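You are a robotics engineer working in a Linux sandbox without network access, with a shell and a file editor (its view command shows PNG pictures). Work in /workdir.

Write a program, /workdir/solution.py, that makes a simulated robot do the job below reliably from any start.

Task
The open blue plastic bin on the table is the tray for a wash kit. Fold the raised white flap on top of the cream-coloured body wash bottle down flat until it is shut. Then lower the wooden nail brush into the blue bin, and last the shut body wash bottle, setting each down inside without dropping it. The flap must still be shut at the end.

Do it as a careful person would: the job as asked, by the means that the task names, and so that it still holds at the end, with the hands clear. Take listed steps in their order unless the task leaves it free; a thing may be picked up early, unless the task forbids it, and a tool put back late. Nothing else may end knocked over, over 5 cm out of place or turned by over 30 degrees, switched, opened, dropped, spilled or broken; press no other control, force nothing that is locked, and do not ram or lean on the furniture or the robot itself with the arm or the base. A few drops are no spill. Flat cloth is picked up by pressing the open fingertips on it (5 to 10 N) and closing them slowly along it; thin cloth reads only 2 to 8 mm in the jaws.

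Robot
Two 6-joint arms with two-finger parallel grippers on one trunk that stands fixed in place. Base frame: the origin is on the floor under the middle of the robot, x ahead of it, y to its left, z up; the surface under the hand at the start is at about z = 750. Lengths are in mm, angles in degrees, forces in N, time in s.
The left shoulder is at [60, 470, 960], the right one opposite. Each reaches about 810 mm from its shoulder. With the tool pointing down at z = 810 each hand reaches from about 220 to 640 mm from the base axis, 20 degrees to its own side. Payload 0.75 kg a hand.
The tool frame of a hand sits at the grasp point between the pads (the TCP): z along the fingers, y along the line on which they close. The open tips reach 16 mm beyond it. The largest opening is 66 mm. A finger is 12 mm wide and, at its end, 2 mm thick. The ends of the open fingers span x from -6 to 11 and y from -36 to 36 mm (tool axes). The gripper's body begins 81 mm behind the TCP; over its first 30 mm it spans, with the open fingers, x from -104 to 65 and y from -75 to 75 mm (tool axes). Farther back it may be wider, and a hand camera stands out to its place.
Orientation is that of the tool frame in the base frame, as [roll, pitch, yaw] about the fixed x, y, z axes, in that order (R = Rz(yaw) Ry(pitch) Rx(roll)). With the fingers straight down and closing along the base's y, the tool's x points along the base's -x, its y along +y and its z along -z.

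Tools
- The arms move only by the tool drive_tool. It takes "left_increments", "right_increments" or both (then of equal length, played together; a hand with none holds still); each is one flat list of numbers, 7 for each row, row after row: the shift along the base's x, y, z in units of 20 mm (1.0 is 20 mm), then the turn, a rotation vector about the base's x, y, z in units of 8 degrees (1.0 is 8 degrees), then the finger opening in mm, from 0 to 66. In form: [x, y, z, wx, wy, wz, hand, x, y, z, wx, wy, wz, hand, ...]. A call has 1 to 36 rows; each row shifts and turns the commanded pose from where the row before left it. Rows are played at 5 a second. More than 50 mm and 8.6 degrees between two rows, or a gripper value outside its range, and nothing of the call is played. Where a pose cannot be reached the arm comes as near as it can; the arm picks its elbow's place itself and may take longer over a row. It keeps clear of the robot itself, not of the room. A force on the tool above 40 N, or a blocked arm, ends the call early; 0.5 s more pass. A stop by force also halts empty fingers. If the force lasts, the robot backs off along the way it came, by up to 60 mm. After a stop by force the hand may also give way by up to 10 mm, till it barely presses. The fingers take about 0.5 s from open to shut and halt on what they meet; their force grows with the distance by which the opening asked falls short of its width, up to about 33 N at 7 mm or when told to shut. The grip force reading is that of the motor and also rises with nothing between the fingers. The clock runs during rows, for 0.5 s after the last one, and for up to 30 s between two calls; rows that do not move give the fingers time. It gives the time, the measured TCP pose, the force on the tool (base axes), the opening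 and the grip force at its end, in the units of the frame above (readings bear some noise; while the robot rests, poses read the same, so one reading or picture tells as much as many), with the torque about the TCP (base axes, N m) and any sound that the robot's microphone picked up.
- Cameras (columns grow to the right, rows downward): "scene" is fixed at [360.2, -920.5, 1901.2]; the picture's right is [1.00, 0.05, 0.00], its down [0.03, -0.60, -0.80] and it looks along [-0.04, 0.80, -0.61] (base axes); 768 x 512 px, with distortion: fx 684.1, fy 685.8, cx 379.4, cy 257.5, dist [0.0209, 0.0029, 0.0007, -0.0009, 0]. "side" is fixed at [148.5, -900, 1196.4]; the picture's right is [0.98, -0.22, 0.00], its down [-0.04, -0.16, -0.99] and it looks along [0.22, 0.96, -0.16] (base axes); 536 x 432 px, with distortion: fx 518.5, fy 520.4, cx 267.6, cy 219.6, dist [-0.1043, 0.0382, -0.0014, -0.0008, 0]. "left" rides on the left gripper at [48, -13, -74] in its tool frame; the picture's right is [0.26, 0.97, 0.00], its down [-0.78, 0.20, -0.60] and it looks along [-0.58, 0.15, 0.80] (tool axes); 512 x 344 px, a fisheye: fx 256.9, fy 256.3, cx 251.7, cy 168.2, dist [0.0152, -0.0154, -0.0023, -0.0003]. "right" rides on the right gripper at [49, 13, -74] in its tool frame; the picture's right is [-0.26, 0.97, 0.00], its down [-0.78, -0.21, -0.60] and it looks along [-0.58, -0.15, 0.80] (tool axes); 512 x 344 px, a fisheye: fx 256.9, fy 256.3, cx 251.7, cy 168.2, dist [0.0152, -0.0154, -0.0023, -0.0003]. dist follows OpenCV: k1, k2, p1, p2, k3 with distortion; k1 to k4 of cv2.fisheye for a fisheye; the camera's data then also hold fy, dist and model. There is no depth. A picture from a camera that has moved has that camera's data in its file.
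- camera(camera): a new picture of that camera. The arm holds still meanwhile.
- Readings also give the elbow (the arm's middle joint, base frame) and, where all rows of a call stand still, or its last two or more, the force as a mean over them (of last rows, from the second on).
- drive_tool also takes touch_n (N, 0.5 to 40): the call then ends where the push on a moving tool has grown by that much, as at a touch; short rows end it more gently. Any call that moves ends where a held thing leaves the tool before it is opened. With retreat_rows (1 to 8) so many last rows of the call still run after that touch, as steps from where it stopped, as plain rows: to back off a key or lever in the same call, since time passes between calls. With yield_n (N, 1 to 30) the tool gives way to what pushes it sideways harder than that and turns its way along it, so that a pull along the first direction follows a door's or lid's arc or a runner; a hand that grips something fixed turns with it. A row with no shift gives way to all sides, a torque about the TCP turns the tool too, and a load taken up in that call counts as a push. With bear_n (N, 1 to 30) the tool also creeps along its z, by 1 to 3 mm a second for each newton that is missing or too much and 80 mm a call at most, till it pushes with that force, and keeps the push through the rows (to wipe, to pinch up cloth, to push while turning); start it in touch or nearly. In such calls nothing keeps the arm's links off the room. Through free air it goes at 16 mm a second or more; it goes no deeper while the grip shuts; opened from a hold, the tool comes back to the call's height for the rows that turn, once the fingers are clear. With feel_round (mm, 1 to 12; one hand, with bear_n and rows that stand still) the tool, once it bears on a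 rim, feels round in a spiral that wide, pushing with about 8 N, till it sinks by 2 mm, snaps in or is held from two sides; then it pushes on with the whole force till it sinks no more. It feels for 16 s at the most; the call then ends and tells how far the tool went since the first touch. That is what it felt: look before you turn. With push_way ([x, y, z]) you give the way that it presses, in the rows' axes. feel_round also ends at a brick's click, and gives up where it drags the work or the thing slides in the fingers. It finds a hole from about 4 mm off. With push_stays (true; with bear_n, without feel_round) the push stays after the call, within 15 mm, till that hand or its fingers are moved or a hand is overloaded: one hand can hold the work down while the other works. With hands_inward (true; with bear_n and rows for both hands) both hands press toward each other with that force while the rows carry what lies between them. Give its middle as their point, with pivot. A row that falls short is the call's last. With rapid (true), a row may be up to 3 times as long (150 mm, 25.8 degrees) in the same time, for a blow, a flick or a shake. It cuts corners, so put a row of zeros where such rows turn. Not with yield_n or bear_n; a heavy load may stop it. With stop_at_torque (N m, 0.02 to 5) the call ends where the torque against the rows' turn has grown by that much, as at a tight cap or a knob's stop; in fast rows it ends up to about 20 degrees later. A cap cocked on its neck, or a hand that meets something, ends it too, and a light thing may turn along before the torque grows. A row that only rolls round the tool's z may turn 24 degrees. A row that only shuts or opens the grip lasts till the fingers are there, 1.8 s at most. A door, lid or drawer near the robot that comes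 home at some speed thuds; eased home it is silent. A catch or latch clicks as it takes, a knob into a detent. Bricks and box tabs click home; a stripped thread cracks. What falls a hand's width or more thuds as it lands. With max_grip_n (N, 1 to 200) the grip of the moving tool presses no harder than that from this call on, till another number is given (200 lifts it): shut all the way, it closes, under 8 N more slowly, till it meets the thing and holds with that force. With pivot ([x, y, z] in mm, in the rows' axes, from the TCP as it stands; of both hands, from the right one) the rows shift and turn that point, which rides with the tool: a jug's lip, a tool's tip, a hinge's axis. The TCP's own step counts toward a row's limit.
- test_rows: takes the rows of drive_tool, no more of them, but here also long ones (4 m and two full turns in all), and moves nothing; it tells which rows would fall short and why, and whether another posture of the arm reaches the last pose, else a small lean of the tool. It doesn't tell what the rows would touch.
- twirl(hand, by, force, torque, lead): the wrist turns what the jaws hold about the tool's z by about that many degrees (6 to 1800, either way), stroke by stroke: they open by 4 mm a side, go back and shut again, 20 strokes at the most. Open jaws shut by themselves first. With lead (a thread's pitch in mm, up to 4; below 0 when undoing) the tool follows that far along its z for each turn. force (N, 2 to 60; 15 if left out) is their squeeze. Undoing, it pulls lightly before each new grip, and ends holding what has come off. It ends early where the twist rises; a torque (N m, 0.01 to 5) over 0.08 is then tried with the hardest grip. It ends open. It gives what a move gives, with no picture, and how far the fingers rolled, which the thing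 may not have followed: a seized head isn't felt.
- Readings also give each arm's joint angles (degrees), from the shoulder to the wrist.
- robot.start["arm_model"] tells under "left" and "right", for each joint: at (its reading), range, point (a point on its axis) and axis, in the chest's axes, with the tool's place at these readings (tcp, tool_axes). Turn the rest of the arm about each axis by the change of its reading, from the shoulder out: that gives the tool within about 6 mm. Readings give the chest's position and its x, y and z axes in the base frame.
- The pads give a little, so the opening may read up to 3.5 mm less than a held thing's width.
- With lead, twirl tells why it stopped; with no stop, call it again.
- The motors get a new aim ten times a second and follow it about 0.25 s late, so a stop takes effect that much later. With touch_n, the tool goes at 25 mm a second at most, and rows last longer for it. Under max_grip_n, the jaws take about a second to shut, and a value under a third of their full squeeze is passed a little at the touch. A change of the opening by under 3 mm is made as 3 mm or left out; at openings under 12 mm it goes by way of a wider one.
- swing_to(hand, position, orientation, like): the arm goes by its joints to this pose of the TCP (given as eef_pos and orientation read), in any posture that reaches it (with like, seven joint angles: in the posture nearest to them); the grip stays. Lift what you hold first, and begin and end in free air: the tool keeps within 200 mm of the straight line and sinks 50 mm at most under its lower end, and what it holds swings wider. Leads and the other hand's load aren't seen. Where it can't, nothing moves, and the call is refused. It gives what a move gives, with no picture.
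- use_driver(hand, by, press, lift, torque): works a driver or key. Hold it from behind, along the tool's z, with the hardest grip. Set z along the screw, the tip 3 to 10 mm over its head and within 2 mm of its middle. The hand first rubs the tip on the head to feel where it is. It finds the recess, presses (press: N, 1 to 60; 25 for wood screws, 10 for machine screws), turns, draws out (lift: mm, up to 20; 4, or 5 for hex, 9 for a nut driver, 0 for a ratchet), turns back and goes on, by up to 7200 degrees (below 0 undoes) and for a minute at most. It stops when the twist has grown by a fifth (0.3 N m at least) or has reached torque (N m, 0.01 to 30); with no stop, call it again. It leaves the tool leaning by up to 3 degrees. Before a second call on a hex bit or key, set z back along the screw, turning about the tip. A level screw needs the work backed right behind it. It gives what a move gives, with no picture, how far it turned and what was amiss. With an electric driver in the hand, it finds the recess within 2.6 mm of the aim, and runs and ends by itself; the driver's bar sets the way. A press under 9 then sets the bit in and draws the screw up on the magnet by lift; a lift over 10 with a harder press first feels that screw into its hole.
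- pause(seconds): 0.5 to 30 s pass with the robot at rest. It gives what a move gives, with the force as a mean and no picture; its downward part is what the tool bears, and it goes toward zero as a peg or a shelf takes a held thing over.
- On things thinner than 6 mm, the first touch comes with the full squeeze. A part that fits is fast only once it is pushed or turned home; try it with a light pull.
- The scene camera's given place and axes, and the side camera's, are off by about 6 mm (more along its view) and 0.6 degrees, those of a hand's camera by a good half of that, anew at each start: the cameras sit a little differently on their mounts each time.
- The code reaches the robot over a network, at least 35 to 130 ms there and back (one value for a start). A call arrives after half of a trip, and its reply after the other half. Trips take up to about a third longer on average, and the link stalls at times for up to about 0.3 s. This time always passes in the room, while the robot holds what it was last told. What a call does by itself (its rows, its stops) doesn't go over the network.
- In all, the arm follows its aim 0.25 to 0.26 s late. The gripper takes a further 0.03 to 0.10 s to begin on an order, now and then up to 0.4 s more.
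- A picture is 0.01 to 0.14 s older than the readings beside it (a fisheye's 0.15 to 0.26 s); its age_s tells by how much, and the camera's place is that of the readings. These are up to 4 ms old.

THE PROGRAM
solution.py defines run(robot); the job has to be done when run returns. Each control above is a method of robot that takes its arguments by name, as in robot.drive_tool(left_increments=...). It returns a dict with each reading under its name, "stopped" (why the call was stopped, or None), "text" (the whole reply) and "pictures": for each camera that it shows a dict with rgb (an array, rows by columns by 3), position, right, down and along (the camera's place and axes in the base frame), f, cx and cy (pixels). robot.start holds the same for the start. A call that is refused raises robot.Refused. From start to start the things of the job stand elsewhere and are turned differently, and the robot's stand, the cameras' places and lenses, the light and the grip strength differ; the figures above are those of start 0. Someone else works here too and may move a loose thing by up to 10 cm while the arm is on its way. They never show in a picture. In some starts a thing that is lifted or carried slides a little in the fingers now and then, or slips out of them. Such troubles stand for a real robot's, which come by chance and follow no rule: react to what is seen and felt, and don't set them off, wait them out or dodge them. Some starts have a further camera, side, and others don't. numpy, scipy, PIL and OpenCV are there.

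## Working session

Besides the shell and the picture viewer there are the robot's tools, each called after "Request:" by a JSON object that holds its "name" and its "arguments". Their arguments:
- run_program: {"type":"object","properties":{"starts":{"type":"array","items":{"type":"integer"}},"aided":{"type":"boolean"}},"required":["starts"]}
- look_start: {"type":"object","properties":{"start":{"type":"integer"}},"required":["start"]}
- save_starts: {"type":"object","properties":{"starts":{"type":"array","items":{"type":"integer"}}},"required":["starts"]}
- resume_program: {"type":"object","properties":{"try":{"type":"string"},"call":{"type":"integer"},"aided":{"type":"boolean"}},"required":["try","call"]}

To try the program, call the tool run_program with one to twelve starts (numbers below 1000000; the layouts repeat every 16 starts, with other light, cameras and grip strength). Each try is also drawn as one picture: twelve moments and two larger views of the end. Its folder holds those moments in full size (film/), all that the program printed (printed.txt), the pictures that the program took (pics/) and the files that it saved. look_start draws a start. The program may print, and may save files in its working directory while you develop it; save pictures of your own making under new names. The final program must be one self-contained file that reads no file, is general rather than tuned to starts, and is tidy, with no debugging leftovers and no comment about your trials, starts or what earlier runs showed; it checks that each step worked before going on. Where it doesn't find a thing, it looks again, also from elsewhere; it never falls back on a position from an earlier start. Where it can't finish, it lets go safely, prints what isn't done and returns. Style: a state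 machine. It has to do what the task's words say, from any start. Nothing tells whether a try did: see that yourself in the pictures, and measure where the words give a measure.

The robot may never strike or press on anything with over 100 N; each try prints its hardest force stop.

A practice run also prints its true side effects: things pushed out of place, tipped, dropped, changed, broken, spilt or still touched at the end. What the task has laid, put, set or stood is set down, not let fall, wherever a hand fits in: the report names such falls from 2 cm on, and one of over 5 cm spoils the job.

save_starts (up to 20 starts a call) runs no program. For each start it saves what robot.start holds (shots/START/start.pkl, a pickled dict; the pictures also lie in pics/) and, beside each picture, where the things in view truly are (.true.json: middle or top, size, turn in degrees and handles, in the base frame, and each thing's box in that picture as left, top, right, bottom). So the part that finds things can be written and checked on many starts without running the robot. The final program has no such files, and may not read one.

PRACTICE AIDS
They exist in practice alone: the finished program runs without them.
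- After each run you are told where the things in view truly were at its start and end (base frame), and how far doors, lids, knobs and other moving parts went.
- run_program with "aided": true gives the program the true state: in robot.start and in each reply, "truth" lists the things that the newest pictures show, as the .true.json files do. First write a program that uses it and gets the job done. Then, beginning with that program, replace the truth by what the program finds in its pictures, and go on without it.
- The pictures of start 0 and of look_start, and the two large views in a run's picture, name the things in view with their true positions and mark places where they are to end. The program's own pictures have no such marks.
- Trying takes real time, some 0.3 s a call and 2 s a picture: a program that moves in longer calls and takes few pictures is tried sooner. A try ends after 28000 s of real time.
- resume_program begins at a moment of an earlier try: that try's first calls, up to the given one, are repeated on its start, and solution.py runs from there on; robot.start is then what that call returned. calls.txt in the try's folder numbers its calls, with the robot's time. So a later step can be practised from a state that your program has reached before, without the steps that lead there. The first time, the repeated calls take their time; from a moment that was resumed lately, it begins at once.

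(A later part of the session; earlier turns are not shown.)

Request:
{"name": "run_program", "arguments": {"starts": [48,50,57,44,46,47,45,40,33,36,37,35], "aided": true}}

```text
start 48: the program ran to its end; ended at 194 s after 109 calls; force stops 0; side effects: none; picture: runs/017_start48/film.png
truly, at the start (base frame, mm): body wash bottle flip lid middle [301.0, 154.0, 944.0], turned to 110.0 degrees (shut 0.0, open 150.0); nail brush middle [583.0, 261.0, 767.0], turned 105.0 degrees; bottle bin middle [318.0, 361.0, 812.0], turned 88.0 degrees; body wash bottle middle [297.0, 124.0, 838.0], turned -7.0 degrees; kitchen scale tare button middle [504.0, -515.0, 769.0], slid to -0.0 (shut 0.0, open 2.0); bottle cap middle [550.0, -280.0, 831.0], turned -85.0 degrees; kitchen scale middle [590.0, -460.0, 759.0], turned -90.0 degrees; medium travel bottle middle [550.0, -280.0, 793.0], turned -85.0 degrees; white spray button middle [649.0, 496.0, 859.0], slid to -0.0 (shut 0.0, open 5.0); spray hood middle [649.0, 496.0, 856.0], turned -25.0 degrees; bottle cap middle [640.0, -285.0, 831.0], turned -95.0 degrees; spray top middle [649.0, 496.0, 803.0], turned -25.0 degrees; medium travel bottle middle [640.0, -285.0, 793.0], turned -95.0 degrees; blue spray button middle [711.0, 486.0, 874.0], slid to -0.0 (shut 0.0, open 5.0); slim spray bottle middle [649.0, 496.0, 795.0], turned -25.0 degrees; spray top middle [711.0, 486.0, 811.0], turned 20.0 degrees
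truly, at the end (base frame, mm): body wash bottle flip lid middle [273.0, 349.0, 934.0], turned to -0.0 degrees (shut 0.0, open 150.0); nail brush middle [347.0, 360.0, 771.0], turned -87.0 degrees; bottle bin middle [318.0, 361.0, 812.0], turned 88.0 degrees; body wash bottle middle [273.0, 349.0, 842.0], turned 10.0 degrees; bottle cap middle [550.0, -280.0, 831.0], turned -85.0 degrees; kitchen scale tare button middle [504.0, -515.0, 769.0], slid to -0.0 (shut 0.0, open 2.0); medium travel bottle middle [550.0, -280.0, 793.0], turned -85.0 degrees
truly, parts that move: body wash bottle flip lid turns from 0 (shut) to 150 (open) degrees: 110 at the start, -0 to 110 on the way, -0 at the end; kitchen scale tare button slides from 0 (shut) to 2 (open) mm: -0 at the start, -0 to -0 on the way, -0 at the end; white spray button slides from 0 (shut) to 5 (open) mm: -0 at the start, -0 to -0 on the way, -0 at the end; blue spray button slides from 0 (shut) to 5 (open) mm: -0 at the start, -0 to -0 on the way, -0 at the end; soap pump slides from 0 (shut) to 11 (open) mm: -0 at the start, -0 to -0 on the way, -0 at the end; pump swivel turns from 0 (shut) to 360 (open) degrees: 0 at the start, 0 to 0 on the way, 0 at the end
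The flap is shut, and brush and bottle are in the bin.

start 50: the program ran to its end; ended at 361 s after 177 calls; force stops 1, the hardest at 40 N; side effects: shower gel was dropped, not set down; picture: runs/017_start50/film.png
truly, at the start (base frame, mm): body wash bottle flip lid middle [314.0, -249.0, 944.0], turned to 110.0 degrees (shut 0.0, open 150.0); nail brush middle [503.0, -44.0, 767.0], turned -96.0 degrees; bottle bin middle [575.0, 157.0, 812.0], turned -19.0 degrees; body wash bottle middle [320.0, -220.0, 838.0], turned 168.0 degrees; bottle cap middle [550.0, -280.0, 831.0], turned -85.0 degrees
truly, at the end (base frame, mm): body wash bottle flip lid middle [539.0, 170.0, 934.0], turned to -0.0 degrees (shut 0.0, open 150.0); nail brush middle [599.0, 92.0, 771.0], turned 76.0 degrees; bottle bin middle [574.0, 157.0, 812.0], turned -19.0 degrees; body wash bottle middle [538.0, 170.0, 842.0], turned 36.0 degrees; bottle cap middle [550.0, -280.0, 831.0], turned -85.0 degrees; jar lid middle [540.0, -333.0, 779.0], turned 0.0 degrees; kitchen scale tare button middle [504.0, -515.0, 769.0], slid to -0.0 (shut 0.0, open 2.0)
truly, parts that move: body wash bottle flip lid turns from 0 (shut) to 150 (open) degrees: 110 at the start, -0 to 110 on the way, -0 at the end; kitchen scale tare button slides from 0 (shut) to 2 (open) mm: -0 at the start, -0 to -0 on the way, -0 at the end; white spray button slides from 0 (shut) to 5 (open) mm: -0 at the start, -0 to -0 on the way, -0 at the end; blue spray button slides from 0 (shut) to 5 (open) mm: -0 at the start, -0 to -0 on the way, -0 at the end; soap pump slides from 0 (shut) to 11 (open) mm: -0 at the start, -0 to -0 on the way, -0 at the end; pump swivel turns from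 0 (shut) to 360 (open) degrees: 0 at the start, 0 to 0 on the way, 0 at the end
place: the hand cannot get to its place
recover: the hand cannot rise
The flap is shut, and brush and bottle are in the bin.

start 57: the program ran to its end; ended at 350 s after 188 calls; force stops 1, the hardest at 40 N; side effects: none; picture: runs/017_start57/film.png
truly, at the start (base frame, mm): body wash bottle flip lid middle [282.0, 32.0, 944.0], turned to 110.0 degrees (shut 0.0, open 150.0); nail brush middle [379.0, -293.0, 767.0], turned -5.0 degrees; bottle bin middle [629.0, 111.0, 812.0], turned 48.0 degrees; body wash bottle middle [254.0, 23.0, 838.0], turned -73.0 degrees; dosing cup middle [470.0, -513.0, 774.0], turned -115.0 degrees; sponge middle [333.0, -544.0, 766.0]; jar lid middle [270.0, -423.0, 779.0], turned -45.0 degrees; bottle cap middle [287.0, -502.0, 768.0], turned 91.0 degrees; bottle cap middle [216.0, -619.0, 831.0], turned -140.0 degrees; travel jar middle [270.0, -423.0, 766.0], turned -45.0 degrees; medium travel bottle middle [248.0, -502.0, 768.0], turned 91.0 degrees; medium travel bottle middle [216.0, -619.0, 793.0], turned -140.0 degrees; funnel middle [301.0, -682.0, 787.0], turned 65.0 degrees; khaki cloth middle [546.0, -722.0, 764.0], its own corners [[354.0, -718.0, 753.0], [455.0, -931.0, 753.0], [745.0, -737.0, 753.0], [651.0, -527.0, 753.0]], 52% lying open; mixing cup middle [205.0, -764.0, 800.0], turned -45.0 degrees
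truly, at the end (base frame, mm): body wash bottle flip lid middle [587.0, 146.0, 934.0], turned to -0.0 degrees (shut 0.0, open 150.0); nail brush middle [658.0, 99.0, 771.0], turned 76.0 degrees; bottle bin middle [629.0, 111.0, 812.0], turned 48.0 degrees; body wash bottle middle [587.0, 146.0, 842.0], turned -85.0 degrees; jar lid middle [270.0, -423.0, 779.0], turned -45.0 degrees; travel jar middle [270.0, -423.0, 766.0], turned -45.0 degrees; bottle cap middle [216.0, -619.0, 831.0], turned -140.0 degrees; bottle cap middle [287.0, -502.0, 768.0], turned 91.0 degrees; medium travel bottle middle [248.0, -502.0, 768.0], turned 91.0 degrees; sponge middle [333.0, -544.0, 766.0]; medium travel bottle middle [216.0, -619.0, 793.0], turned -140.0 degrees; dosing cup middle [470.0, -513.0, 774.0], turned -115.0 degrees
truly, parts that move: body wash bottle flip lid turns from 0 (shut) to 150 (open) degrees: 110 at the start, -0 to 110 on the way, -0 at the end; white spray button slides from 0 (shut) to 5 (open) mm: -0 at the start, -0 to -0 on the way, -0 at the end; blue spray button slides from 0 (shut) to 5 (open) mm: -0 at the start, -0 to -0 on the way, -0 at the end; pump swivel turns from 0 (shut) to 360 (open) degrees: 0 at the start, 0 to 0 on the way, 0 at the end
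place: the bottle does not come to rest where it should
The flap is shut, and brush and bottle are in the bin.

start 44: the program ran to its end; ended at 251 s after 120 calls; force stops 0; side effects: none; picture: runs/017_start44/film.png
truly, at the start (base frame, mm): body wash bottle flip lid middle [367.0, -113.0, 944.0], turned to 110.0 degrees (shut 0.0, open 150.0); nail brush middle [553.0, -304.0, 767.0], turned 163.0 degrees; bottle bin middle [558.0, -8.0, 812.0], turned 100.0 degrees; body wash bottle middle [349.0, -89.0, 838.0], turned -144.0 degrees; jar lid middle [352.0, -423.0, 779.0], turned -45.0 degrees; travel jar middle [352.0, -423.0, 766.0], turned -45.0 degrees; bottle cap middle [332.0, -587.0, 831.0], turned -130.0 degrees
truly, at the end (base frame, mm): body wash bottle flip lid middle [506.0, -24.0, 934.0], turned to -0.0 degrees (shut 0.0, open 150.0); nail brush middle [593.0, 3.0, 771.0], turned -107.0 degrees; bottle bin middle [558.0, -8.0, 812.0], turned 100.0 degrees; body wash bottle middle [507.0, -24.0, 842.0], turned -81.0 degrees; bottle cap middle [332.0, -587.0, 831.0], turned -130.0 degrees; jar lid middle [352.0, -423.0, 779.0], turned -45.0 degrees; travel jar middle [352.0, -423.0, 766.0], turned -45.0 degrees; medium travel bottle middle [332.0, -587.0, 793.0], turned -130.0 degrees; bottle cap middle [392.0, -654.0, 831.0], turned -140.0 degrees; medium travel bottle middle [392.0, -654.0, 793.0], turned -140.0 degrees
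truly, parts that move: body wash bottle flip lid turns from 0 (shut) to 150 (open) degrees: 110 at the start, -0 to 110 on the way, -0 at the end; white spray button slides from 0 (shut) to 5 (open) mm: -0 at the start, -0 to -0 on the way, -0 at the end; blue spray button slides from 0 (shut) to 5 (open) mm: -0 at the start, -0 to -0 on the way, -0 at the end
pick: the brush is not as it was
The flap is shut, and brush and bottle are in the bin.

start 46: the program ran to its end; ended at 268 s after 147 calls; force stops 0; side effects: none; picture: runs/017_start46/film.png
truly, at the start (base frame, mm): body wash bottle flip lid middle [276.0, 140.0, 944.0], turned to 110.0 degrees (shut 0.0, open 150.0); nail brush middle [524.0, -30.0, 767.0], turned -3.0 degrees; bottle bin middle [329.0, 328.0, 812.0], turned 103.0 degrees; body wash bottle middle [306.0, 141.0, 838.0], turned 91.0 degrees; kitchen scale tare button middle [504.0, -515.0, 769.0], slid to -0.0 (shut 0.0, open 2.0); bottle cap middle [550.0, -280.0, 831.0], turned -85.0 degrees; kitchen scale middle [590.0, -460.0, 759.0], turned -90.0 degrees; medium travel bottle middle [550.0, -280.0, 793.0], turned -85.0 degrees; bottle cap middle [640.0, -285.0, 831.0], turned -95.0 degrees; white spray button middle [649.0, 496.0, 859.0], slid to -0.0 (shut 0.0, open 5.0); spray top middle [649.0, 496.0, 803.0], turned -25.0 degrees; medium travel bottle middle [640.0, -285.0, 793.0], turned -95.0 degrees; blue spray button middle [711.0, 486.0, 874.0], slid to -0.0 (shut 0.0, open 5.0); jar lid middle [477.0, -150.0, 779.0], turned 0.0 degrees; slim spray bottle middle [649.0, 496.0, 795.0], turned -25.0 degrees; mixing cup middle [735.0, -395.0, 800.0], turned 0.0 degrees
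truly, at the end (base frame, mm): body wash bottle flip lid middle [288.0, 310.0, 934.0], turned to -0.0 degrees (shut 0.0, open 150.0); nail brush middle [393.0, 329.0, 771.0], turned -47.0 degrees; bottle bin middle [329.0, 328.0, 812.0], turned 103.0 degrees; body wash bottle middle [288.0, 310.0, 842.0], turned 109.0 degrees; bottle cap middle [550.0, -280.0, 831.0], turned -85.0 degrees; kitchen scale tare button middle [504.0, -515.0, 769.0], slid to -0.0 (shut 0.0, open 2.0)
truly, parts that move: body wash bottle flip lid turns from 0 (shut) to 150 (open) degrees: 110 at the start, 0 to 110 on the way, -0 at the end; kitchen scale tare button slides from 0 (shut) to 2 (open) mm: -0 at the start, -0 to -0 on the way, -0 at the end; white spray button slides from 0 (shut) to 5 (open) mm: -0 at the start, -0 to -0 on the way, -0 at the end; blue spray button slides from 0 (shut) to 5 (open) mm: -0 at the start, -0 to -0 on the way, -0 at the end
place: the brush does not come to rest where it should
The flap is shut, and brush and bottle are in the bin.

start 47: the program ran to its end; ended at 192 s after 111 calls; force stops 0; side effects: none; picture: runs/017_start47/film.png
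truly, at the start (base frame, mm): body wash bottle flip lid middle [273.0, 226.0, 944.0], turned to 110.0 degrees (shut 0.0, open 150.0); nail brush middle [570.0, 41.0, 767.0], turned -90.0 degrees; bottle bin middle [530.0, 438.0, 812.0], turned 83.0 degrees; body wash bottle middle [293.0, 248.0, 838.0], turned 138.0 degrees; kitchen scale tare button middle [554.0, -515.0, 769.0], slid to -0.0 (shut 0.0, open 2.0); bottle cap middle [600.0, -280.0, 831.0], turned -85.0 degrees; kitchen scale middle [640.0, -460.0, 759.0], turned -90.0 degrees; medium travel bottle middle [600.0, -280.0, 793.0], turned -85.0 degrees; bottle cap middle [690.0, -285.0, 831.0], turned -95.0 degrees; medium travel bottle middle [690.0, -285.0, 793.0], turned -95.0 degrees
truly, at the end (base frame, mm): body wash bottle flip lid middle [487.0, 450.0, 934.0], turned to -0.0 degrees (shut 0.0, open 150.0); nail brush middle [565.0, 435.0, 771.0], turned -102.0 degrees; bottle bin middle [530.0, 438.0, 812.0], turned 83.0 degrees; body wash bottle middle [487.0, 450.0, 842.0], turned -175.0 degrees
truly, parts that move: body wash bottle flip lid turns from 0 (shut) to 150 (open) degrees: 110 at the start, -0 to 110 on the way, -0 at the end; kitchen scale tare button slides from 0 (shut) to 2 (open) mm: -0 at the start, -0 to -0 on the way, -0 at the end; white spray button slides from 0 (shut) to 5 (open) mm: -0 at the start, -0 to -0 on the way, -0 at the end; blue spray button slides from 0 (shut) to 5 (open) mm: -0 at the start, -0 to -0 on the way, -0 at the end; soap pump slides from 0 (shut) to 11 (open) mm: -0 at the start, -0 to -0 on the way, -0 at the end; pump swivel turns from 0 (shut) to 360 (open) degrees: 0 at the start, 0 to 0 on the way, 0 at the end
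The flap is shut, and brush and bottle are in the bin.

start 45: the program ran to its end; ended at 171 s after 97 calls; force stops 0; side effects: none; picture: runs/017_start45/film.png
truly, at the start (base frame, mm): body wash bottle flip lid middle [250.0, 79.0, 944.0], turned to 110.0 degrees (shut 0.0, open 150.0); nail brush middle [326.0, 21.0, 767.0], turned -160.0 degrees; bottle bin middle [405.0, 305.0, 812.0], turned -31.0 degrees; body wash bottle middle [225.0, 62.0, 838.0], turned -56.0 degrees; kitchen scale tare button middle [504.0, -515.0, 769.0], slid to -0.0 (shut 0.0, open 2.0); bottle cap middle [550.0, -280.0, 831.0], turned -85.0 degrees; kitchen scale middle [590.0, -460.0, 759.0], turned -90.0 degrees; medium travel bottle middle [550.0, -280.0, 793.0], turned -85.0 degrees; bottle cap middle [640.0, -285.0, 831.0], turned -95.0 degrees; medium travel bottle middle [640.0, -285.0, 793.0], turned -95.0 degrees; jar lid middle [435.0, -150.0, 779.0], turned 0.0 degrees; white spray button middle [649.0, 496.0, 859.0], slid to -0.0 (shut 0.0, open 5.0); spray hood middle [649.0, 496.0, 856.0], turned -25.0 degrees; mixing cup middle [735.0, -395.0, 800.0], turned 0.0 degrees; travel jar middle [435.0, -150.0, 766.0], turned 0.0 degrees; spray top middle [649.0, 496.0, 803.0], turned -25.0 degrees
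truly, at the end (base frame, mm): body wash bottle flip lid middle [436.0, 341.0, 934.0], turned to -0.0 degrees (shut 0.0, open 150.0); nail brush middle [400.0, 278.0, 771.0], turned 149.0 degrees; bottle bin middle [405.0, 305.0, 812.0], turned -31.0 degrees; body wash bottle middle [437.0, 341.0, 842.0], turned -18.0 degrees; bottle cap middle [550.0, -280.0, 831.0], turned -85.0 degrees; kitchen scale tare button middle [504.0, -515.0, 769.0], slid to -0.0 (shut 0.0, open 2.0); medium travel bottle middle [550.0, -280.0, 793.0], turned -85.0 degrees; jar lid middle [435.0, -150.0, 779.0], turned 0.0 degrees
truly, parts that move: body wash bottle flip lid turns from 0 (shut) to 150 (open) degrees: 110 at the start, 0 to 110 on the way, -0 at the end; kitchen scale tare button slides from 0 (shut) to 2 (open) mm: -0 at the start, -0 to -0 on the way, -0 at the end; white spray button slides from 0 (shut) to 5 (open) mm: -0 at the start, -0 to -0 on the way, -0 at the end; blue spray button slides from 0 (shut) to 5 (open) mm: -0 at the start, -0 to -0 on the way, -0 at the end; soap pump slides from 0 (shut) to 11 (open) mm: -0 at the start, -0 to -0 on the way, -0 at the end; pump swivel turns from 0 (shut) to 360 (open) degrees: 0 at the start, 0 to 0 on the way, 0 at the end
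The flap is shut, and brush and bottle are in the bin.

start 40: the program ran to its end; ended at 197 s after 110 calls; force stops 0; side effects: none; picture: runs/017_start40/film.png
truly, at the start (base frame, mm): body wash bottle flip lid middle [302.0, 116.0, 944.0], turned to 110.0 degrees (shut 0.0, open 150.0); nail brush middle [353.0, 22.0, 767.0], turned 129.0 degrees; bottle bin middle [403.0, 499.0, 812.0], turned -174.0 degrees; body wash bottle middle [274.0, 126.0, 838.0], turned -110.0 degrees; kitchen scale tare button middle [554.0, -515.0, 769.0], slid to -0.0 (shut 0.0, open 2.0); bottle cap middle [600.0, -280.0, 831.0], turned -85.0 degrees; kitchen scale middle [640.0, -460.0, 759.0], turned -90.0 degrees; medium travel bottle middle [600.0, -280.0, 793.0], turned -85.0 degrees; bottle cap middle [690.0, -285.0, 831.0], turned -95.0 degrees; medium travel bottle middle [690.0, -285.0, 793.0], turned -95.0 degrees; jar lid middle [523.0, -150.0, 779.0], turned 0.0 degrees; travel jar middle [523.0, -150.0, 766.0], turned 0.0 degrees
truly, at the end (base frame, mm): body wash bottle flip lid middle [417.0, 456.0, 934.0], turned to -0.0 degrees (shut 0.0, open 150.0); nail brush middle [404.0, 548.0, 771.0], turned -156.0 degrees; bottle bin middle [403.0, 499.0, 812.0], turned -174.0 degrees; body wash bottle middle [417.0, 456.0, 842.0], turned -58.0 degrees
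truly, parts that move: body wash bottle flip lid turns from 0 (shut) to 150 (open) degrees: 110 at the start, -0 to 110 on the way, -0 at the end; kitchen scale tare button slides from 0 (shut) to 2 (open) mm: -0 at the start, -0 to -0 on the way, -0 at the end; white spray button slides from 0 (shut) to 5 (open) mm: -0 at the start, -0 to -0 on the way, -0 at the end; blue spray button slides from 0 (shut) to 5 (open) mm: -0 at the start, -0 to -0 on the way, -0 at the end; soap pump slides from 0 (shut) to 11 (open) mm: -0 at the start, -0 to -0 on the way, -0 at the end
pick: the brush is not as it was
The flap is shut, and brush and bottle are in the bin.

start 33: the program ran to its end; ended at 182 s after 107 calls; force stops 0; side effects: none; picture: runs/017_start33/film.png
truly, at the start (base frame, mm): body wash bottle flip lid middle [326.0, 111.0, 944.0], turned to 110.0 degrees (shut 0.0, open 150.0); nail brush middle [395.0, 136.0, 767.0], turned 131.0 degrees; bottle bin middle [327.0, 440.0, 812.0], turned 154.0 degrees; body wash bottle middle [296.0, 108.0, 838.0], turned -85.0 degrees; kitchen scale tare button middle [504.0, -465.0, 769.0], slid to -0.0 (shut 0.0, open 2.0); kitchen scale middle [590.0, -410.0, 759.0], turned -90.0 degrees; bottle cap middle [550.0, -230.0, 831.0], turned -85.0 degrees; medium travel bottle middle [550.0, -230.0, 793.0], turned -85.0 degrees; bottle cap middle [640.0, -235.0, 831.0], turned -95.0 degrees; white spray button middle [649.0, 546.0, 859.0], slid to -0.0 (shut 0.0, open 5.0); medium travel bottle middle [640.0, -235.0, 793.0], turned -95.0 degrees; spray top middle [649.0, 546.0, 803.0], turned -25.0 degrees; mixing cup middle [735.0, -345.0, 800.0], turned 0.0 degrees; blue spray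 button middle [711.0, 536.0, 874.0], slid to -0.0 (shut 0.0, open 5.0)
truly, at the end (base frame, mm): body wash bottle flip lid middle [278.0, 384.0, 934.0], turned to -0.0 degrees (shut 0.0, open 150.0); nail brush middle [332.0, 446.0, 771.0], turned 151.0 degrees; bottle bin middle [327.0, 440.0, 812.0], turned 154.0 degrees; body wash bottle middle [278.0, 384.0, 842.0], turned -32.0 degrees; kitchen scale tare button middle [504.0, -465.0, 769.0], slid to -0.0 (shut 0.0, open 2.0); bottle cap middle [550.0, -230.0, 831.0], turned -85.0 degrees
truly, parts that move: body wash bottle flip lid turns from 0 (shut) to 150 (open) degrees: 110 at the start, -0 to 110 on the way, -0 at the end; kitchen scale tare button slides from 0 (shut) to 2 (open) mm: -0 at the start, -0 to -0 on the way, -0 at the end; white spray button slides from 0 (shut) to 5 (open) mm: -0 at the start, -0 to -0 on the way, -0 at the end; blue spray button slides from 0 (shut) to 5 (open) mm: -0 at the start, -0 to -0 on the way, -0 at the end
The flap is shut, and brush and bottle are in the bin.

start 36: the program ran to its end; ended at 182 s after 106 calls; force stops 0; side effects: none; picture: runs/017_start36/film.png
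truly, at the start (base frame, mm): body wash bottle flip lid middle [297.0, 58.0, 944.0], turned to 110.0 degrees (shut 0.0, open 150.0); nail brush middle [494.0, 77.0, 767.0], turned -70.0 degrees; bottle bin middle [573.0, 273.0, 812.0], turned -53.0 degrees; body wash bottle middle [308.0, 86.0, 838.0], turned 159.0 degrees; jar lid middle [590.0, -193.0, 779.0], turned 0.0 degrees
truly, at the end (base frame, mm): body wash bottle flip lid middle [604.0, 298.0, 934.0], turned to -0.0 degrees (shut 0.0, open 150.0); nail brush middle [546.0, 240.0, 771.0], turned -53.0 degrees; bottle bin middle [573.0, 273.0, 812.0], turned -53.0 degrees; body wash bottle middle [605.0, 297.0, 842.0], turned -143.0 degrees
truly, parts that move: body wash bottle flip lid turns from 0 (shut) to 150 (open) degrees: 110 at the start, -0 to 110 on the way, -0 at the end; white spray button slides from 0 (shut) to 5 (open) mm: -0 at the start, -0 to -0 on the way, -0 at the end; blue spray button slides from 0 (shut) to 5 (open) mm: -0 at the start, -0 to -0 on the way, -0 at the end; soap pump slides from 0 (shut) to 11 (open) mm: -0 at the start, -0 to -0 on the way, -0 at the end; pump swivel turns from 0 (shut) to 360 (open) degrees: 0 at the start, 0 to 0 on the way, 0 at the end
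The flap is shut, and brush and bottle are in the bin.

start 37: the program ran to its end; ended at 187 s after 109 calls; force stops 0; side effects: none; picture: runs/017_start37/film.png
truly, at the start (base frame, mm): body wash bottle flip lid middle [288.0, 153.0, 944.0], turned to 110.0 degrees (shut 0.0, open 150.0); nail brush middle [510.0, 203.0, 767.0], turned -148.0 degrees; bottle bin middle [549.0, 362.0, 812.0], turned -92.0 degrees; body wash bottle middle [307.0, 130.0, 838.0], turned 40.0 degrees; kitchen scale tare button middle [554.0, -515.0, 769.0], slid to -0.0 (shut 0.0, open 2.0); bottle cap middle [600.0, -280.0, 831.0], turned -85.0 degrees; kitchen scale middle [640.0, -460.0, 759.0], turned -90.0 degrees; medium travel bottle middle [600.0, -280.0, 793.0], turned -85.0 degrees; bottle cap middle [690.0, -285.0, 831.0], turned -95.0 degrees; medium travel bottle middle [690.0, -285.0, 793.0], turned -95.0 degrees
truly, at the end (base frame, mm): body wash bottle flip lid middle [593.0, 364.0, 934.0], turned to -0.0 degrees (shut 0.0, open 150.0); nail brush middle [523.0, 365.0, 771.0], turned -91.0 degrees; bottle bin middle [549.0, 362.0, 812.0], turned -92.0 degrees; body wash bottle middle [592.0, 364.0, 842.0], turned 91.0 degrees; bottle cap middle [600.0, -280.0, 831.0], turned -85.0 degrees
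truly, parts that move: body wash bottle flip lid turns from 0 (shut) to 150 (open) degrees: 110 at the start, 0 to 110 on the way, -0 at the end; kitchen scale tare button slides from 0 (shut) to 2 (open) mm: -0 at the start, -0 to -0 on the way, -0 at the end; white spray button slides from 0 (shut) to 5 (open) mm: -0 at the start, -0 to -0 on the way, -0 at the end; blue spray button slides from 0 (shut) to 5 (open) mm: -0 at the start, -0 to -0 on the way, -0 at the end; soap pump slides from 0 (shut) to 11 (open) mm: -0 at the start, -0 to -0 on the way, -0 at the end; pump swivel turns from 0 (shut) to 360 (open) degrees: 0 at the start, 0 to 0 on the way, 0 at the end
The flap is shut, and brush and bottle are in the bin.

start 35: the program ran to its end; ended at 197 s after 113 calls; force stops 0; side effects: none; picture: runs/017_start35/film.png
truly, at the start (base frame, mm): body wash bottle flip lid middle [357.0, 91.0, 944.0], turned to 110.0 degrees (shut 0.0, open 150.0); nail brush middle [520.0, 76.0, 767.0], turned 172.0 degrees; bottle bin middle [462.0, 305.0, 812.0], turned 172.0 degrees; body wash bottle middle [378.0, 70.0, 838.0], turned 45.0 degrees; jar lid middle [490.0, -93.0, 779.0], turned 0.0 degrees; white spray button middle [599.0, 496.0, 859.0], slid to -0.0 (shut 0.0, open 5.0); spray hood middle [599.0, 496.0, 856.0], turned -25.0 degrees; travel jar middle [490.0, -93.0, 766.0], turned 0.0 degrees; spray top middle [599.0, 496.0, 803.0], turned -25.0 degrees; blue spray button middle [661.0, 486.0, 874.0], slid to -0.0 (shut 0.0, open 5.0); bottle cap middle [500.0, -280.0, 831.0], turned -85.0 degrees; spray top middle [661.0, 486.0, 811.0], turned 20.0 degrees; slim spray bottle middle [599.0, 496.0, 795.0], turned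 -25.0 degrees; medium travel bottle middle [500.0, -280.0, 793.0], turned -85.0 degrees; tall spray bottle middle [661.0, 486.0, 803.0], turned 20.0 degrees
truly, at the end (base frame, mm): body wash bottle flip lid middle [466.0, 261.0, 934.0], turned to -0.0 degrees (shut 0.0, open 150.0); nail brush middle [479.0, 360.0, 771.0], turned 175.0 degrees; bottle bin middle [462.0, 305.0, 812.0], turned 173.0 degrees; body wash bottle middle [466.0, 261.0, 842.0], turned 68.0 degrees; bottle cap middle [500.0, -280.0, 831.0], turned -85.0 degrees; kitchen scale tare button middle [454.0, -515.0, 769.0], slid to -0.0 (shut 0.0, open 2.0); medium travel bottle middle [500.0, -280.0, 793.0], turned -85.0 degrees; white spray button middle [599.0, 496.0, 859.0], slid to -0.0 (shut 0.0, open 5.0); spray hood middle [599.0, 496.0, 856.0], turned -25.0 degrees; bottle cap middle [590.0, -285.0, 831.0], turned -95.0 degrees; spray top middle [599.0, 496.0, 803.0], turned -25.0 degrees
truly, parts that move: body wash bottle flip lid turns from 0 (shut) to 150 (open) degrees: 110 at the start, 0 to 110 on the way, -0 at the end; white spray button slides from 0 (shut) to 5 (open) mm: -0 at the start, -0 to -0 on the way, -0 at the end; blue spray button slides from 0 (shut) to 5 (open) mm: -0 at the start, -0 to -0 on the way, -0 at the end; kitchen scale tare button slides from 0 (shut) to 2 (open) mm: -0 at the start, -0 to -0 on the way, -0 at the end; soap pump slides from 0 (shut) to 11 (open) mm: -0 at the start, -0 to -0 on the way, -0 at the end; pump swivel turns from 0 (shut) to 360 (open) degrees: 0 at the start, 0 to 0 on the way, 0 at the end
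The flap is shut, and brush and bottle are in the bin.
```

```bash
cd /workdir/dev; python3 chk.py 017 | cut -c1-220; grep -n "^[A-Z]" ../runs/017_start50/log.txt | tr '\n' ';' | cut -c1-1200
```

```text
== 017_start33 END 182.3 107 real 313
   held brush: dist 29..[26,30] tilt max 12.0 last 0.0
   held bottle: dist 87..[83,87] tilt max 4.0 last 1.0 ax max 3.2 last 1.2
   low: INS#20 bottle 0.53
== 017_start35 END 196.7 113 real 329
   held brush: dist 15..[15,19] tilt max 15.0 last 3.0
   held bottle: dist 80..[80,82] tilt max 2.0 last 1.0 ax max 1.9 last 1.2
== 017_start36 END 182.4 106 real 322
   held brush: dist 19..[18,19] tilt max 17.0 last 10.0
   held bottle: dist 78..[78,80] tilt max 1.0 last 1.0 ax max 1.3 last 0.6
== 017_start37 END 186.7 109 real 314
   held brush: dist 26..[26,27] tilt max 15.0 last 2.0
   held bottle: dist 82..[82,83] tilt max 3.0 last 1.0 ax max 2.8 last 1.3
== 017_start40 END 197.3 110 real 338
   PICK !! moved nail brush [353.0, 22.0, 767.0] -> [401.0, 21.0, 767.0] yaw 129.0 128.0 tilt 0
   PICK !! moved nail brush [401.0, 21.0, 767.0] -> [408.0, 21.0, 767.0] yaw 128.0 128.0 tilt 0
   PICK !! moved nail brush [408.0, 21.0, 767.0] -> [436.0, 21.0, 767.0] yaw 128.0 128.0 tilt 0
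   PICK  ** SETBACK Setback('the brush is not as it was')
   held brush: dist 17..[16,17] tilt max 28.0 last 5.0
   held bottle: dist 78..[78,81] tilt max 4.0 last 0.0 ax max 3.6 last 0.0
== 017_start44 END 250.4 120 real 431
   PICK !! moved nail brush [553.0, -304.0, 767.0] -> [594.0, -339.0, 767.0] yaw 163.0 163.0 tilt 0
   PICK  ** SETBACK Setback('the brush is not as it was')
   SET_DOWN !! moved nail brush [587.0, 7.0, 778.0] -> [593.0, 3.0, 771.0] yaw -108.0 -107.0 tilt 0
   held brush: dist 11..[9,11] tilt max 29.0 last 24.0
   held bottle: dist 82..[77,82] tilt max 10.0 last 0.0 ax max 9.7 last 0.6
== 017_start45 END 170.6 97 real 297
   held brush: dist 24..[22,24] tilt max 21.0 last 0.0
   held bottle: dist 79..[79,81] tilt max 4.0 last 0.0 ax max 4.8 last 0.8
== 017_start46 END 267.6 147 real 430
   SET_DOWN  ** SETBACK Setback('the brush does not come to rest where it should')
   SET_DOWN  ** SETBACK Setback('the brush does not come to rest where it should')
   held brush: dist 18..[17,18] tilt max 10.0 last 9.0
   held brush: dist 17..[17,18] tilt max 8.0 last 1.0
   SET_DOWN !! moved nail brush [390.0, 326.0, 776.0] -> [394.0, 329.0, 771.0] yaw -50.0 -47.0 tilt 0
   held brush: dist 18..[17,19] tilt max 39.0 last 31.0
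   held bottle: dist 81..[80,81] tilt max 5.0 last 0.0 ax max 5.3 last 0.0
== 017_start47 END 192.1 111 real 330
   held brush: dist 23..[23,25] tilt max 20.0 last 12.0
   held bottle: dist 82..[82,83] tilt max 1.0 last 0.0 ax max 1.3 last 0.8
   low: INS#18 bin 0.50
== 017_start48 END 193.6 109 real 327
   held brush: dist 27..[23,27] tilt max 29.0 last 0.0
   held bottle: dist 83..[83,85] tilt max 3.0 last 1.0 ax max 3.3 last 1.8
== 017_start50 END 361.2 177 real 548
   held brush: dist 28..[26,28] tilt max 16.0 last 9.0
   SET_DOWN !! moved nail brush [581.0, 144.0, 791.0] -> [577.0, 137.0, 771.0] yaw 2.0 20.0 tilt 0
   held brush: dist 22..[19,22] tilt max 6.0 last 6.0
   held bottle: dist 78..[78,79] tilt max 3.0 last 0.0 ax max 3.1 last 0.6
   SET_DOWN  .168 t345 l n3 d[ -1.3 6.1 -14.9] at [595.9 139.9 964.8] F [-6. 3. -1.] w 37.9 flap -0.0 held [ -2.9 -5.9 -88.8] tilt 1 z 788.0 ax [ 0.6 -0.6] rerr 1.6 s563 STOP row 3 (left hand): the force on the t
   SET_DOWN  ** SETBACK Setback('the hand cannot get to its place')
   SET_DOWN  ** SETBACK Setback('the hand cannot get to its place')
   held bottle: dist 87..[84,91] tilt max 11.0 last 1.0 ax max 11.3 last 0.6
   SET_DOWN  ** SETBACK Setback('the hand cannot rise')
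   SET_DOWN  ** SETBACK Setback('the hand cannot rise')
   RELEASE !! moved nail brush [579.0, 137.0, 771.0] -> [599.0, 92.0, 771.0] yaw 20.0 76.0 tilt 0
   RELEASE !! moved body wash bottle [549.0, 160.0, 970.0] -> [539.0, 169.0, 842.0] yaw 27.0 36.0 tilt 1
   RELEASE  .174 t354 l n2 d[0. 0. 0.] at [ 553.7 162.2 1062. ] F [-0. -1. -8.] w 65.9 flap -0.0 rerr 3.4 s568 heard: thud
   held bottle: dist 89..[89,89] tilt max 4.0 last 4.0 ax max 4.5 last 3.6
   low: PIC#8 brush 0.39, PIC#9 brush 0.49, PIC#23 bottle 0.52, PIC#24 bottle 0.46, PLA#25 bin 0.46, PLA#26 bin 0.16, PLA#27 bin 0.19
== 017_start57 END 349.8 188 real 558
   held brush: dist 18..[18,22] tilt max 9.0 last 6.0
   held brush: dist 27..[24,27] tilt max 27.0 last 27.0
   INSPECT  .114 t215 l n13 d[-134.5 60. 7.2] at [ 608.8 111.5 1023.1] F [-24. 15. -8.] w 66.1 flap -0.0 rerr 78.2 s591 STOP row 2 (left hand): the force on the tool passed its limit at 40 N (the readings
   SET_DOWN  ** SETBACK Setback('the bottle does not come to rest where it should')
   SET_DOWN  ** SETBACK Setback('the bottle does not come to rest where it should')
   held bottle: dist 79..[79,86] tilt max 8.0 last 2.0 ax max 7.9 last 1.7
   SET_DOWN !! moved body wash bottle [253.0, 27.0, 864.0] -> [252.0, 27.0, 838.0] yaw -73.0 -73.0 tilt 0
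   held bottle: dist 86..[76,86] tilt max 3.0 last 0.0 ax max 3.3 last 0.0
   held bottle: dist 84..[84,89] tilt max 5.0 last 2.0 ax max 4.5 last 1.8
   low: SEA#1 bin 0.41, SEA#2 bin 0.43, SEA#3 bin 0.51, PLA#16 bin 0.47, PLA#22 bin 0.52, PLA#27 bin 0.39, PLA#28 bin 0.21
1:SEARCH bottle call 0 t 0;5:SEARCH bin call 3 t 11;9:SEARCH brush call 6 t 23;13:FOLD None call 9 t 33;32:PRESS None call 26 t 58;51:PICK brush call 43 t 85;72:PLACE brush call 63 t 139;73:SET_DOWN brush call 63 t 139;91:PICK brush call 79 t 164;109:PLACE brush call 95 t 198;113:SET_DOWN brush call 97 t 202;126:INSPECT None call 108 t 222;130:PICK bottle call 110 t 224;143:PLACE bottle call 123 t 265;144:SET_DOWN bottle call 123 t 265;159:PICK bottle call 137 t 287;178:PLACE bottle call 153 t 322;186:SET_DOWN bottle call 161 t 331;198:RECOVER bottle call 170 t 347;199:SET_DOWN bottle call 170 t 347;203:RELEASE bottle call 171 t 350;209:SEARCH bottle call 174 t 354;213:END 361.2 177 real 548;
```

```bash
cd /workdir/dev; f=../runs/017_start50/log.txt; n=$(grep -n "SETBACK" $f | head -1 | cut -d: -f1); sed -n "$((n-30)),$((n+32))p" $f | sed -e 's/  */ /g; s/\[ /[/g; s/ \]/]/g; s/ upright//; s/\. / /g; s/\.\]/]/g; s/flap -\?0\(\.0\)\? //' | cut -c1-230
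```

```text
 .143 t304 l n6 d[-6.8 0.6 -49.7] at [338.9 -86 973.7] F [2 -4 6] w 65.8 rerr 0.3 s524
 see#23 bottle z970 s0.52 sh0.60 [363.9 -122.8 750] yaw 49 flap 19 lean [2.2 -2.5 -2.2] rise -4.4 err [-1.1 3.2] 6.7
 .145 t308 l n6 d[18.2 -25.9 -28.9] at [354 -113.7 936.7] F [-7 13 0] w 65.8 rerr 0.6 s547
 .146 t309 l n4 d[0.8 3.6 28.6] at [354.8 -111.1 942.6] F [11 -26 -0] w 65.8 rerr 0.4 s546
 .147 t311 l n5 d[12 -11.9 -42.3] at [364.5 -120.7 923.6] F [-11 22 -0] w 65.8 rerr 0.6 s554
 see#24 bottle z919 s0.46 sh0.62 [364.2 -122.7 750] yaw 39 lean [2.1 -2.4 -2.2] rise -3.5 err [-0.8 3.3] -2.6
 .149 t315 l n5 d[-1.2 -2.4 25.3] at [366.7 -124.1 926.4] F [13 -26 1] w 65.8 rerr 1.1 s554
 .150 t316 l n3 d[-4.2 0.8 -3.3] at [364.4 -122.1 920.8] F [14 -25 -2] w 65.8 rerr 0.5 s551
 .151 t317 l n3 d[0 -2.1 7.3] at [363.6 -121.8 923.1] F [5 -9 -6] w 65.8 rerr 0.3 s551
 !! moved body wash bottle [365.0, -126.0, 838.0] -> [362.0, -125.0, 838.0] yaw 42.0 42.0 tilt 1
 .152 t319 l n2 d[0 0 0] at [361.8 -121.6 925.1] F [-5 8 -3] w 37.7 rerr 0.5 s552
 .153 t322 l n13 d[-23.6 46.2 155.1] at [343.2 -86.7 1073.6] F [-0 -1 -11] w 37.7 held [1.8 -3.3 -86.6] tilt 1 z 899.0 ax [0.6 -0.6] rerr 0.5 s568
PLACE bottle call 153 t 322
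 .154 t325 l n12 d[139 236.1 -1] at [483.9 152.2 1088.3] F [17 -16 5] w 37.7 held [0.1 -2.2 -84.3] tilt 3 z 916.0 ax [3.1 0] rerr 2.1 s511
 see#25 bin z1085 s0.46 sh0.27 [605.9 185.8 750] yaw 161 lean [2.7 -1.4 -2.2] rise -3.6 err [30.9 28.8] -179.8
 .156 t328 l n7 d[24.5 117.9 -7.3] at [510.1 270.6 1087.7] F [20 -6 3] w 37.7 held [-14.1 -0.6 -86.7] tilt 11 z 909.0 ax [11.1 -1.9] rerr 2.0 s502
 see#26 bin z1084 s0.16 sh0.16 [668.4 142.8 750] yaw 115 lean [3 -0.2 -2.2] rise -3.5 err [93.4 -14.2] 134.5
 .158 t331 l n6 d[29.1 -92.8 -20.8] at [530.7 183 1078] F [-15 12 -8] w 37.8 held [1.3 -3 -84] tilt 2 z 906.0 ax [2.5 0.6] rerr 2.4 s519
 see#27 bin z1074 s0.19 sh0.05 [572.1 189.3 750] yaw 160 lean [2.8 -1.2 -2.2] rise -3.6 err [-2.9 32.3] 179.4
 plan left bin [-4.8 42.8 223 0 0] 36.0
SET_DOWN bottle call 161 t 331
 .162 t336 l n11 d[15.3 -17.9 1] at [548.7 163.9 1078.1] F [-26 8 -12] w 37.8 held [-4.7 -7.9 -90.1] tilt 3 z 899.0 ax [3.1 1.2] rerr 3.1 s566
 .163 t338 l n10 d[36.4 -18.3 -111.3] at [584.9 147.2 972.1] F [4 -2 5] w 37.8 held [-1.9 -6.2 -90.1] tilt 0 z 795.0 ax [0 0] rerr 0.9 s559
 .164 t339 l n3 d[6.1 -1.6 4.8] at [588.8 145.6 970.8] F [-18 8 -4] w 37.8 held [-1.8 -6.6 -89.8] tilt 1 z 793.0 ax [0 0.6] rerr 0.5 s560
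 .165 t341 l n4 d[5.6 -2.4 -21.2] at [591.9 139.6 965.2] F [-21 9 5] w 37.7 held [-2.9 -5.6 -89.2] tilt 1 z 788.0 ax [0.6 -0.6] rerr 1.5 s561
 .166 t342 l n3 d[3.2 6.2 -17.7] at [594.7 137.3 964.5] F [-20 6 11] w 37.9 held [-3.7 -4.3 -88.5] tilt 2 z 787.0 ax [1.2 -1.9] rerr 1.3 s563
 .167 t343 l n3 d[-2.4 7.2 -19.3] at [595.7 138.1 964.1] F [-7 -1 21] w 37.9 held [-3.7 -5.1 -88.1] tilt 1 z 787.0 ax [1.2 -1.2] rerr 1.5 s563
 .168 t345 l n3 d[-1.3 6.1 -14.9] at [595.9 139.9 964.8] F [-6 3 -1] w 37.9 held [-2.9 -5.9 -88.8] tilt 1 z 788.0 ax [0.6 -0.6] rerr 1.6 s563 STOP row 3 (left hand): the force on the tool passed its limit at 40 N (the readings
 .169 t346 l n4 d[-1.5 4.1 -15.3] at [595.6 140 964.5] F [-3 -0 6] w 37.9 held [-2.6 -5 -88.5] tilt 1 z 788.0 ax [0.6 -1.2] rerr 1.7 s562
 .170 t347 l n3 d[-1.2 4.1 -15.4] at [595.4 141.1 964.5] F [18 -9 18] w 37.9 held [-2.4 -6.1 -88.5] tilt 1 z 788.0 ax [0 -0.6] rerr 1.6 s562
 ** SETBACK Setback('the hand cannot get to its place')
 ** SETBACK Setback('the hand cannot get to its place')
RECOVER bottle call 170 t 347
SET_DOWN bottle call 170 t 347
 .171 t350 l n11 d[-45.7 15.8 144.5] at [554.2 162.2 1054.1] F [2 0 -12] w 37.9 held [-5.2 -2.2 -89.1] tilt 4 z 875.0 ax [3.7 -2.5] rerr 4.0 s567
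 ** SETBACK Setback('the hand cannot rise')
 ** SETBACK Setback('the hand cannot rise')
RELEASE bottle call 171 t 350
 .172 t351 l n2 d[0 0 -4] at [553.9 162 1055.3] F [30 -11 5] w 37.9 held [-4.9 -2 -89.3] tilt 4 z 876.0 ax [3.1 -1.8] rerr 3.8 s566
 .173 t352 l n2 d[0 0 5.2] at [553.5 162.3 1058.8] F [-4 1 -12] w 37.9 held [-4.5 -2.3 -88.8] tilt 4 z 880.0 ax [3.1 -1.9] rerr 3.7 s567
 !! moved nail brush [579.0, 137.0, 771.0] -> [599.0, 92.0, 771.0] yaw 20.0 76.0 tilt 0
 !! moved body wash bottle [549.0, 160.0, 970.0] -> [539.0, 169.0, 842.0] yaw 27.0 36.0 tilt 1
 .174 t354 l n2 d[0 0 0] at [553.7 162.2 1062] F [-0 -1 -8] w 65.9 rerr 3.4 s568 heard: thud
SEARCH bottle call 174 t 354
 .175 t356 l n9 d[-75 20.4 -27.1] at [478 181.1 1044.7] F [20 -12 7] w 65.9 rerr 1.8 s547
 see#28 bottle z1041 s0.58 sh0.56 [535.1 169.2 750] yaw 35 lean [2.8 -0.5 -2.2] rise -5.0 err [-2.9 -0.8] -0.6
 .177 t361 l n13 d[-198.6 216.8 74.5] at [279.3 397.9 1140.6] F [12 -4 8] w 65.9 rerr 1.8 s442
END 361.2 177 real 548
```

```bash
cd /workdir/dev; cl() { sed -e 's/  */ /g; s/\[ /[/g; s/ \]/]/g; s/ upright//; s/\. / /g; s/\.\]/]/g; s/flap -\?0\(\.0\)\? //; s/w 3[0-9.]* //; s/ax \[[^]]*\] //' | cut -c1-175; }; sed -n 91,142p ../runs/017_start50/log.txt | cl
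```

```text
PICK brush call 79 t 164
 transfer left bin [571.8 154.8 750] -19 [237.3 27.4 21.1 -10] [11.2 -18 180 -11.9 -7] cost [8.6] [7.5]
 .80 t170 r n19 d[-113.1 -285.5 93.4] at [279.4 -400.9 1129.2] F [10 4 9] w 66.0 rerr 1.4 s435
 .81 t175 l n21 d[30.7 -446.8 -121.9] at [306.1 -43.4 999.2] F [-9 18 -4] w 66.0 rerr 2.5 s537
 see#12 brush z1002 s0.93 sh1.00 [365.9 -100.6 750] yaw 132 lean [3.4 -0.1 -2.2] rise 1.4 err [-10.1 4.4] -0.8
 .83 t177 l n3 d[-0.1 5.2 31.7] at [308.2 -45.1 1012] F [12 -23 5] w 66.0 rerr 0.3 s536
 .84 t179 l n6 d[40.1 -15 -17.4] at [346.1 -56.5 1013.3] F [-13 22 -7] w 66.0 rerr 0.3 s560
 .85 t183 l n16 d[-1.1 -15.1 -185.4] at [346.7 -70.3 832.9] F [2 -4 6] w 66.0 rerr 0.6 s526
 .86 t184 l n3 d[10.9 -3.2 2.4] at [354.1 -70.2 828.5] F [-12 20 1] w 66.0 rerr 0.6 s529
 see#13 brush z830 s0.75 sh1.00 [379.8 -105.7 750] yaw 133 lean [1.9 -2.2 -2.2] rise -2.6 err [3.8 -0.7] 0.3
 .88 t186 l n3 d[10.6 -9.4 7.1] at [364.2 -79.5 835.7] F [-13 22 1] w 66.0 rerr 0.5 s549
 see#14 brush z833 s0.78 sh1.00 [378.3 -106.1 750] yaw 133 lean [1.5 -2.6 -2.2] rise -3.4 err [2.3 -1.1] 0.4
 .90 t189 l n10 d[20.5 -26.4 -32.9] at [384.1 -108 802.8] F [-17 28 2] w 66.0 rerr 0.3 s584
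 .91 t190 l n4 d[3.6 -7.5 -17.9] at [388.6 -115.1 784.6] F [-18 30 4] w 66.0 rerr 0.3 s592
 see#15 brush z781 s0.79 sh0.72 [375.4 -103.7 750] yaw 133 lean [1.9 -2.3 -2.2] rise -5.2 err [-0.6 1.3] -0.0
 .93 t192 l n5 d[-1.4 -4.4 28.4] at [386 -113.6 784.9] F [19 -33 -7] w 66.0 rerr 1.0 s587
 .94 t194 l n2 d[0 0 0] at [385.5 -113.7 785.4] F [9 -16 -1] rerr 0.7 s587
 .95 t198 l n19 d[-26.1 48.1 232.8] at [365.3 -76.6 1020] F [3 -4 -5] held [-8.3 8.6 -18] tilt 1 z 984.0 rerr 0.7 s596
PLACE brush call 95 t 198
 .96 t202 l n13 d[181.4 225.6 4] at [548.1 148.5 1032.2] F [22 -15 6] held [-11.1 -0.5 -17.2] tilt 5 z 993.0 rerr 1.5 s548
 see#16 bin z1027 s0.68 sh0.40 [572.4 153.2 750] yaw -19 lean [2.1 -1.2 -2.2] rise -2.4 err [-2.6 -3.8] 0.3
 plan left bin [10.7 -2.6 202.7 -8.9 -6.1] 8.5
SET_DOWN brush call 97 t 202
 .98 t204 l n5 d[2.8 26.8 -35.8] at [545.2 178.6 1016.9] F [-22 13 -10] held [-13.2 -2.6 -13.9] tilt 5 z 981.0 rerr 0.5 s560
 .99 t208 l n17 d[46.6 -25.1 -180] at [593.6 153.5 840.8] F [4 -4 5] held [-13.6 -3.5 -14.8] tilt 5 z 805.0 rerr 0.7 s560
 .100 t210 l n4 d[0.8 -3.2 -25.5] at [591.3 155 808.9] F [-21 13 2] held [-14.3 -3 -13.9] tilt 6 z 772.0 rerr 1.2 s560
 .101 t211 l n3 d[1.9 -4.7 5.5] at [594.7 148.4 814.1] F [-24 15 0] held [-13.7 -3.4 -15.1] tilt 6 z 777.0 rerr 0.9 s564
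 .102 t212 l n2 d[0 0 -4] at [594.4 148.7 809.3] F [-19 11 2] held [-14.4 -3.7 -14.3] tilt 6 z 773.0 rerr 0.9 s564
 .103 t213 l n2 d[0.2 -0.1 -4] at [595.5 147.7 808.5] F [-6 5 4] held [-14.5 -3.7 -14.5] tilt 6 z 772.0 rerr 0.9 s564
 .104 t214 l n2 d[-0.4 0.4 -4] at [596.1 147.2 806.5] F [5 -3 5] held [-14.1 -3.2 -14.5] tilt 6 z 771.0 rerr 1.0 s563
 .105 t215 l n2 d[0 0 5.2] at [594.8 147.9 805.1] F [8 -5 1] held [-13.8 -3.9 -14.1] tilt 6 z 769.0 rerr 0.9 s563
 !! moved nail brush [581.0, 144.0, 791.0] -> [577.0, 137.0, 771.0] yaw 2.0 20.0 tilt 0
 .106 t216 l n2 d[0 0 0] at [594.7 148.2 804.8] F [-1 2 2] w 55.8 rerr 0.8 s563
 .107 t221 l n19 d[-45.8 30.3 237.1] at [554.4 175.6 1021] F [4 -2 -7] w 55.8 rerr 0.5 s571
 .108 t222 l n2 d[0 0 0] at [554.1 176.4 1022.7] F [4 -2 -6] w 65.8 rerr 0.7 s571
INSPECT None call 108 t 222
 .109 t224 l n9 d[-116.8 -23.4 22] at [438.3 150.5 1056.7] F [18 -15 8] w 65.8 rerr 1.7 s527
 see#17 bin z1054 s0.79 sh0.97 [571.2 155.5 750] yaw -19 lean [2.4 -0.9 -2.2] rise 1.1 err [-3.8 -1.5] 0.0
 see#18 brush z1058 s1.04 sh0.74 [580.9 121.6 754] yaw -160 lean [0.3 -2.1 -2.2] rise -1.9 err [3.9 -15.4] -0.0
PICK bottle call 110 t 224
 .111 t230 l n13 d[-160.1 247.7 59.4] at [279.9 397.5 1130.7] F [11 -5 7] w 65.8 rerr 1.3 s438
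 transfer right bottle [360 -120 750] 45 [-79.9 0 0 0] [0 0 0 0 0] cost [0] [5]
 .114 t248 r n14 d[38.3 189.3 -115.1] at [314 -216.4 1017.4] F [-8 -9 -4] w 66.0 rerr 1.8 s445
 see#19 bottle z1016 s0.99 sh1.00 [318 -219.5 750] yaw 171 lean [-0.9 -0.5 0] rise 0.6 err [-2 0.5] 3.0
 .116 t252 r n4 d[1.8 -13.3 -28.9] at [315 -225.1 980.1] F [10 11 2] w 66.0 rerr 0.2 s416
 .117 t253 r n3 d[4.2 0.6 7.8] at [318.5 -226.2 984.1] F [-2 1 -7] w 66.0 rerr 0.3 s419
 see#20 bottle z985 s0.98 sh1.00 [317.4 -220 750] yaw 171 lean [-1 -0.3 0] rise 1.5 err [-2.6 -0] 3.3
 .119 t256 r n5 d[-3.9 5.6 -55.6] at [315.9 -221.2 942.6] F [2 -1 6] w 66.0 rerr 0.6 s398
 .120 t258 r n4 d[0.3 0.8 -25.1] at [317.9 -219.8 917] F [1 0 6] w 66.0 rerr 0.1 s390
 see#21 bottle z918 s0.85 sh0.95 [318.2 -220.4 750] yaw -10 lean [-1 -0.3 0] rise 1.3 err [-1.8 -0.4] 2.5
 .122 t262 r n2 d[0 0 0] at [317.6 -219.9 915.9] F [1 1 8] rerr 0.3 s390
 .123 t265 r n13 d[0.3 0.3 171] at [319.5 -217.1 1071.1] F [0 1 -11] held [2.5 -0.9 -78.1] tilt 1 z 905.0 rerr 0.6 s478
```

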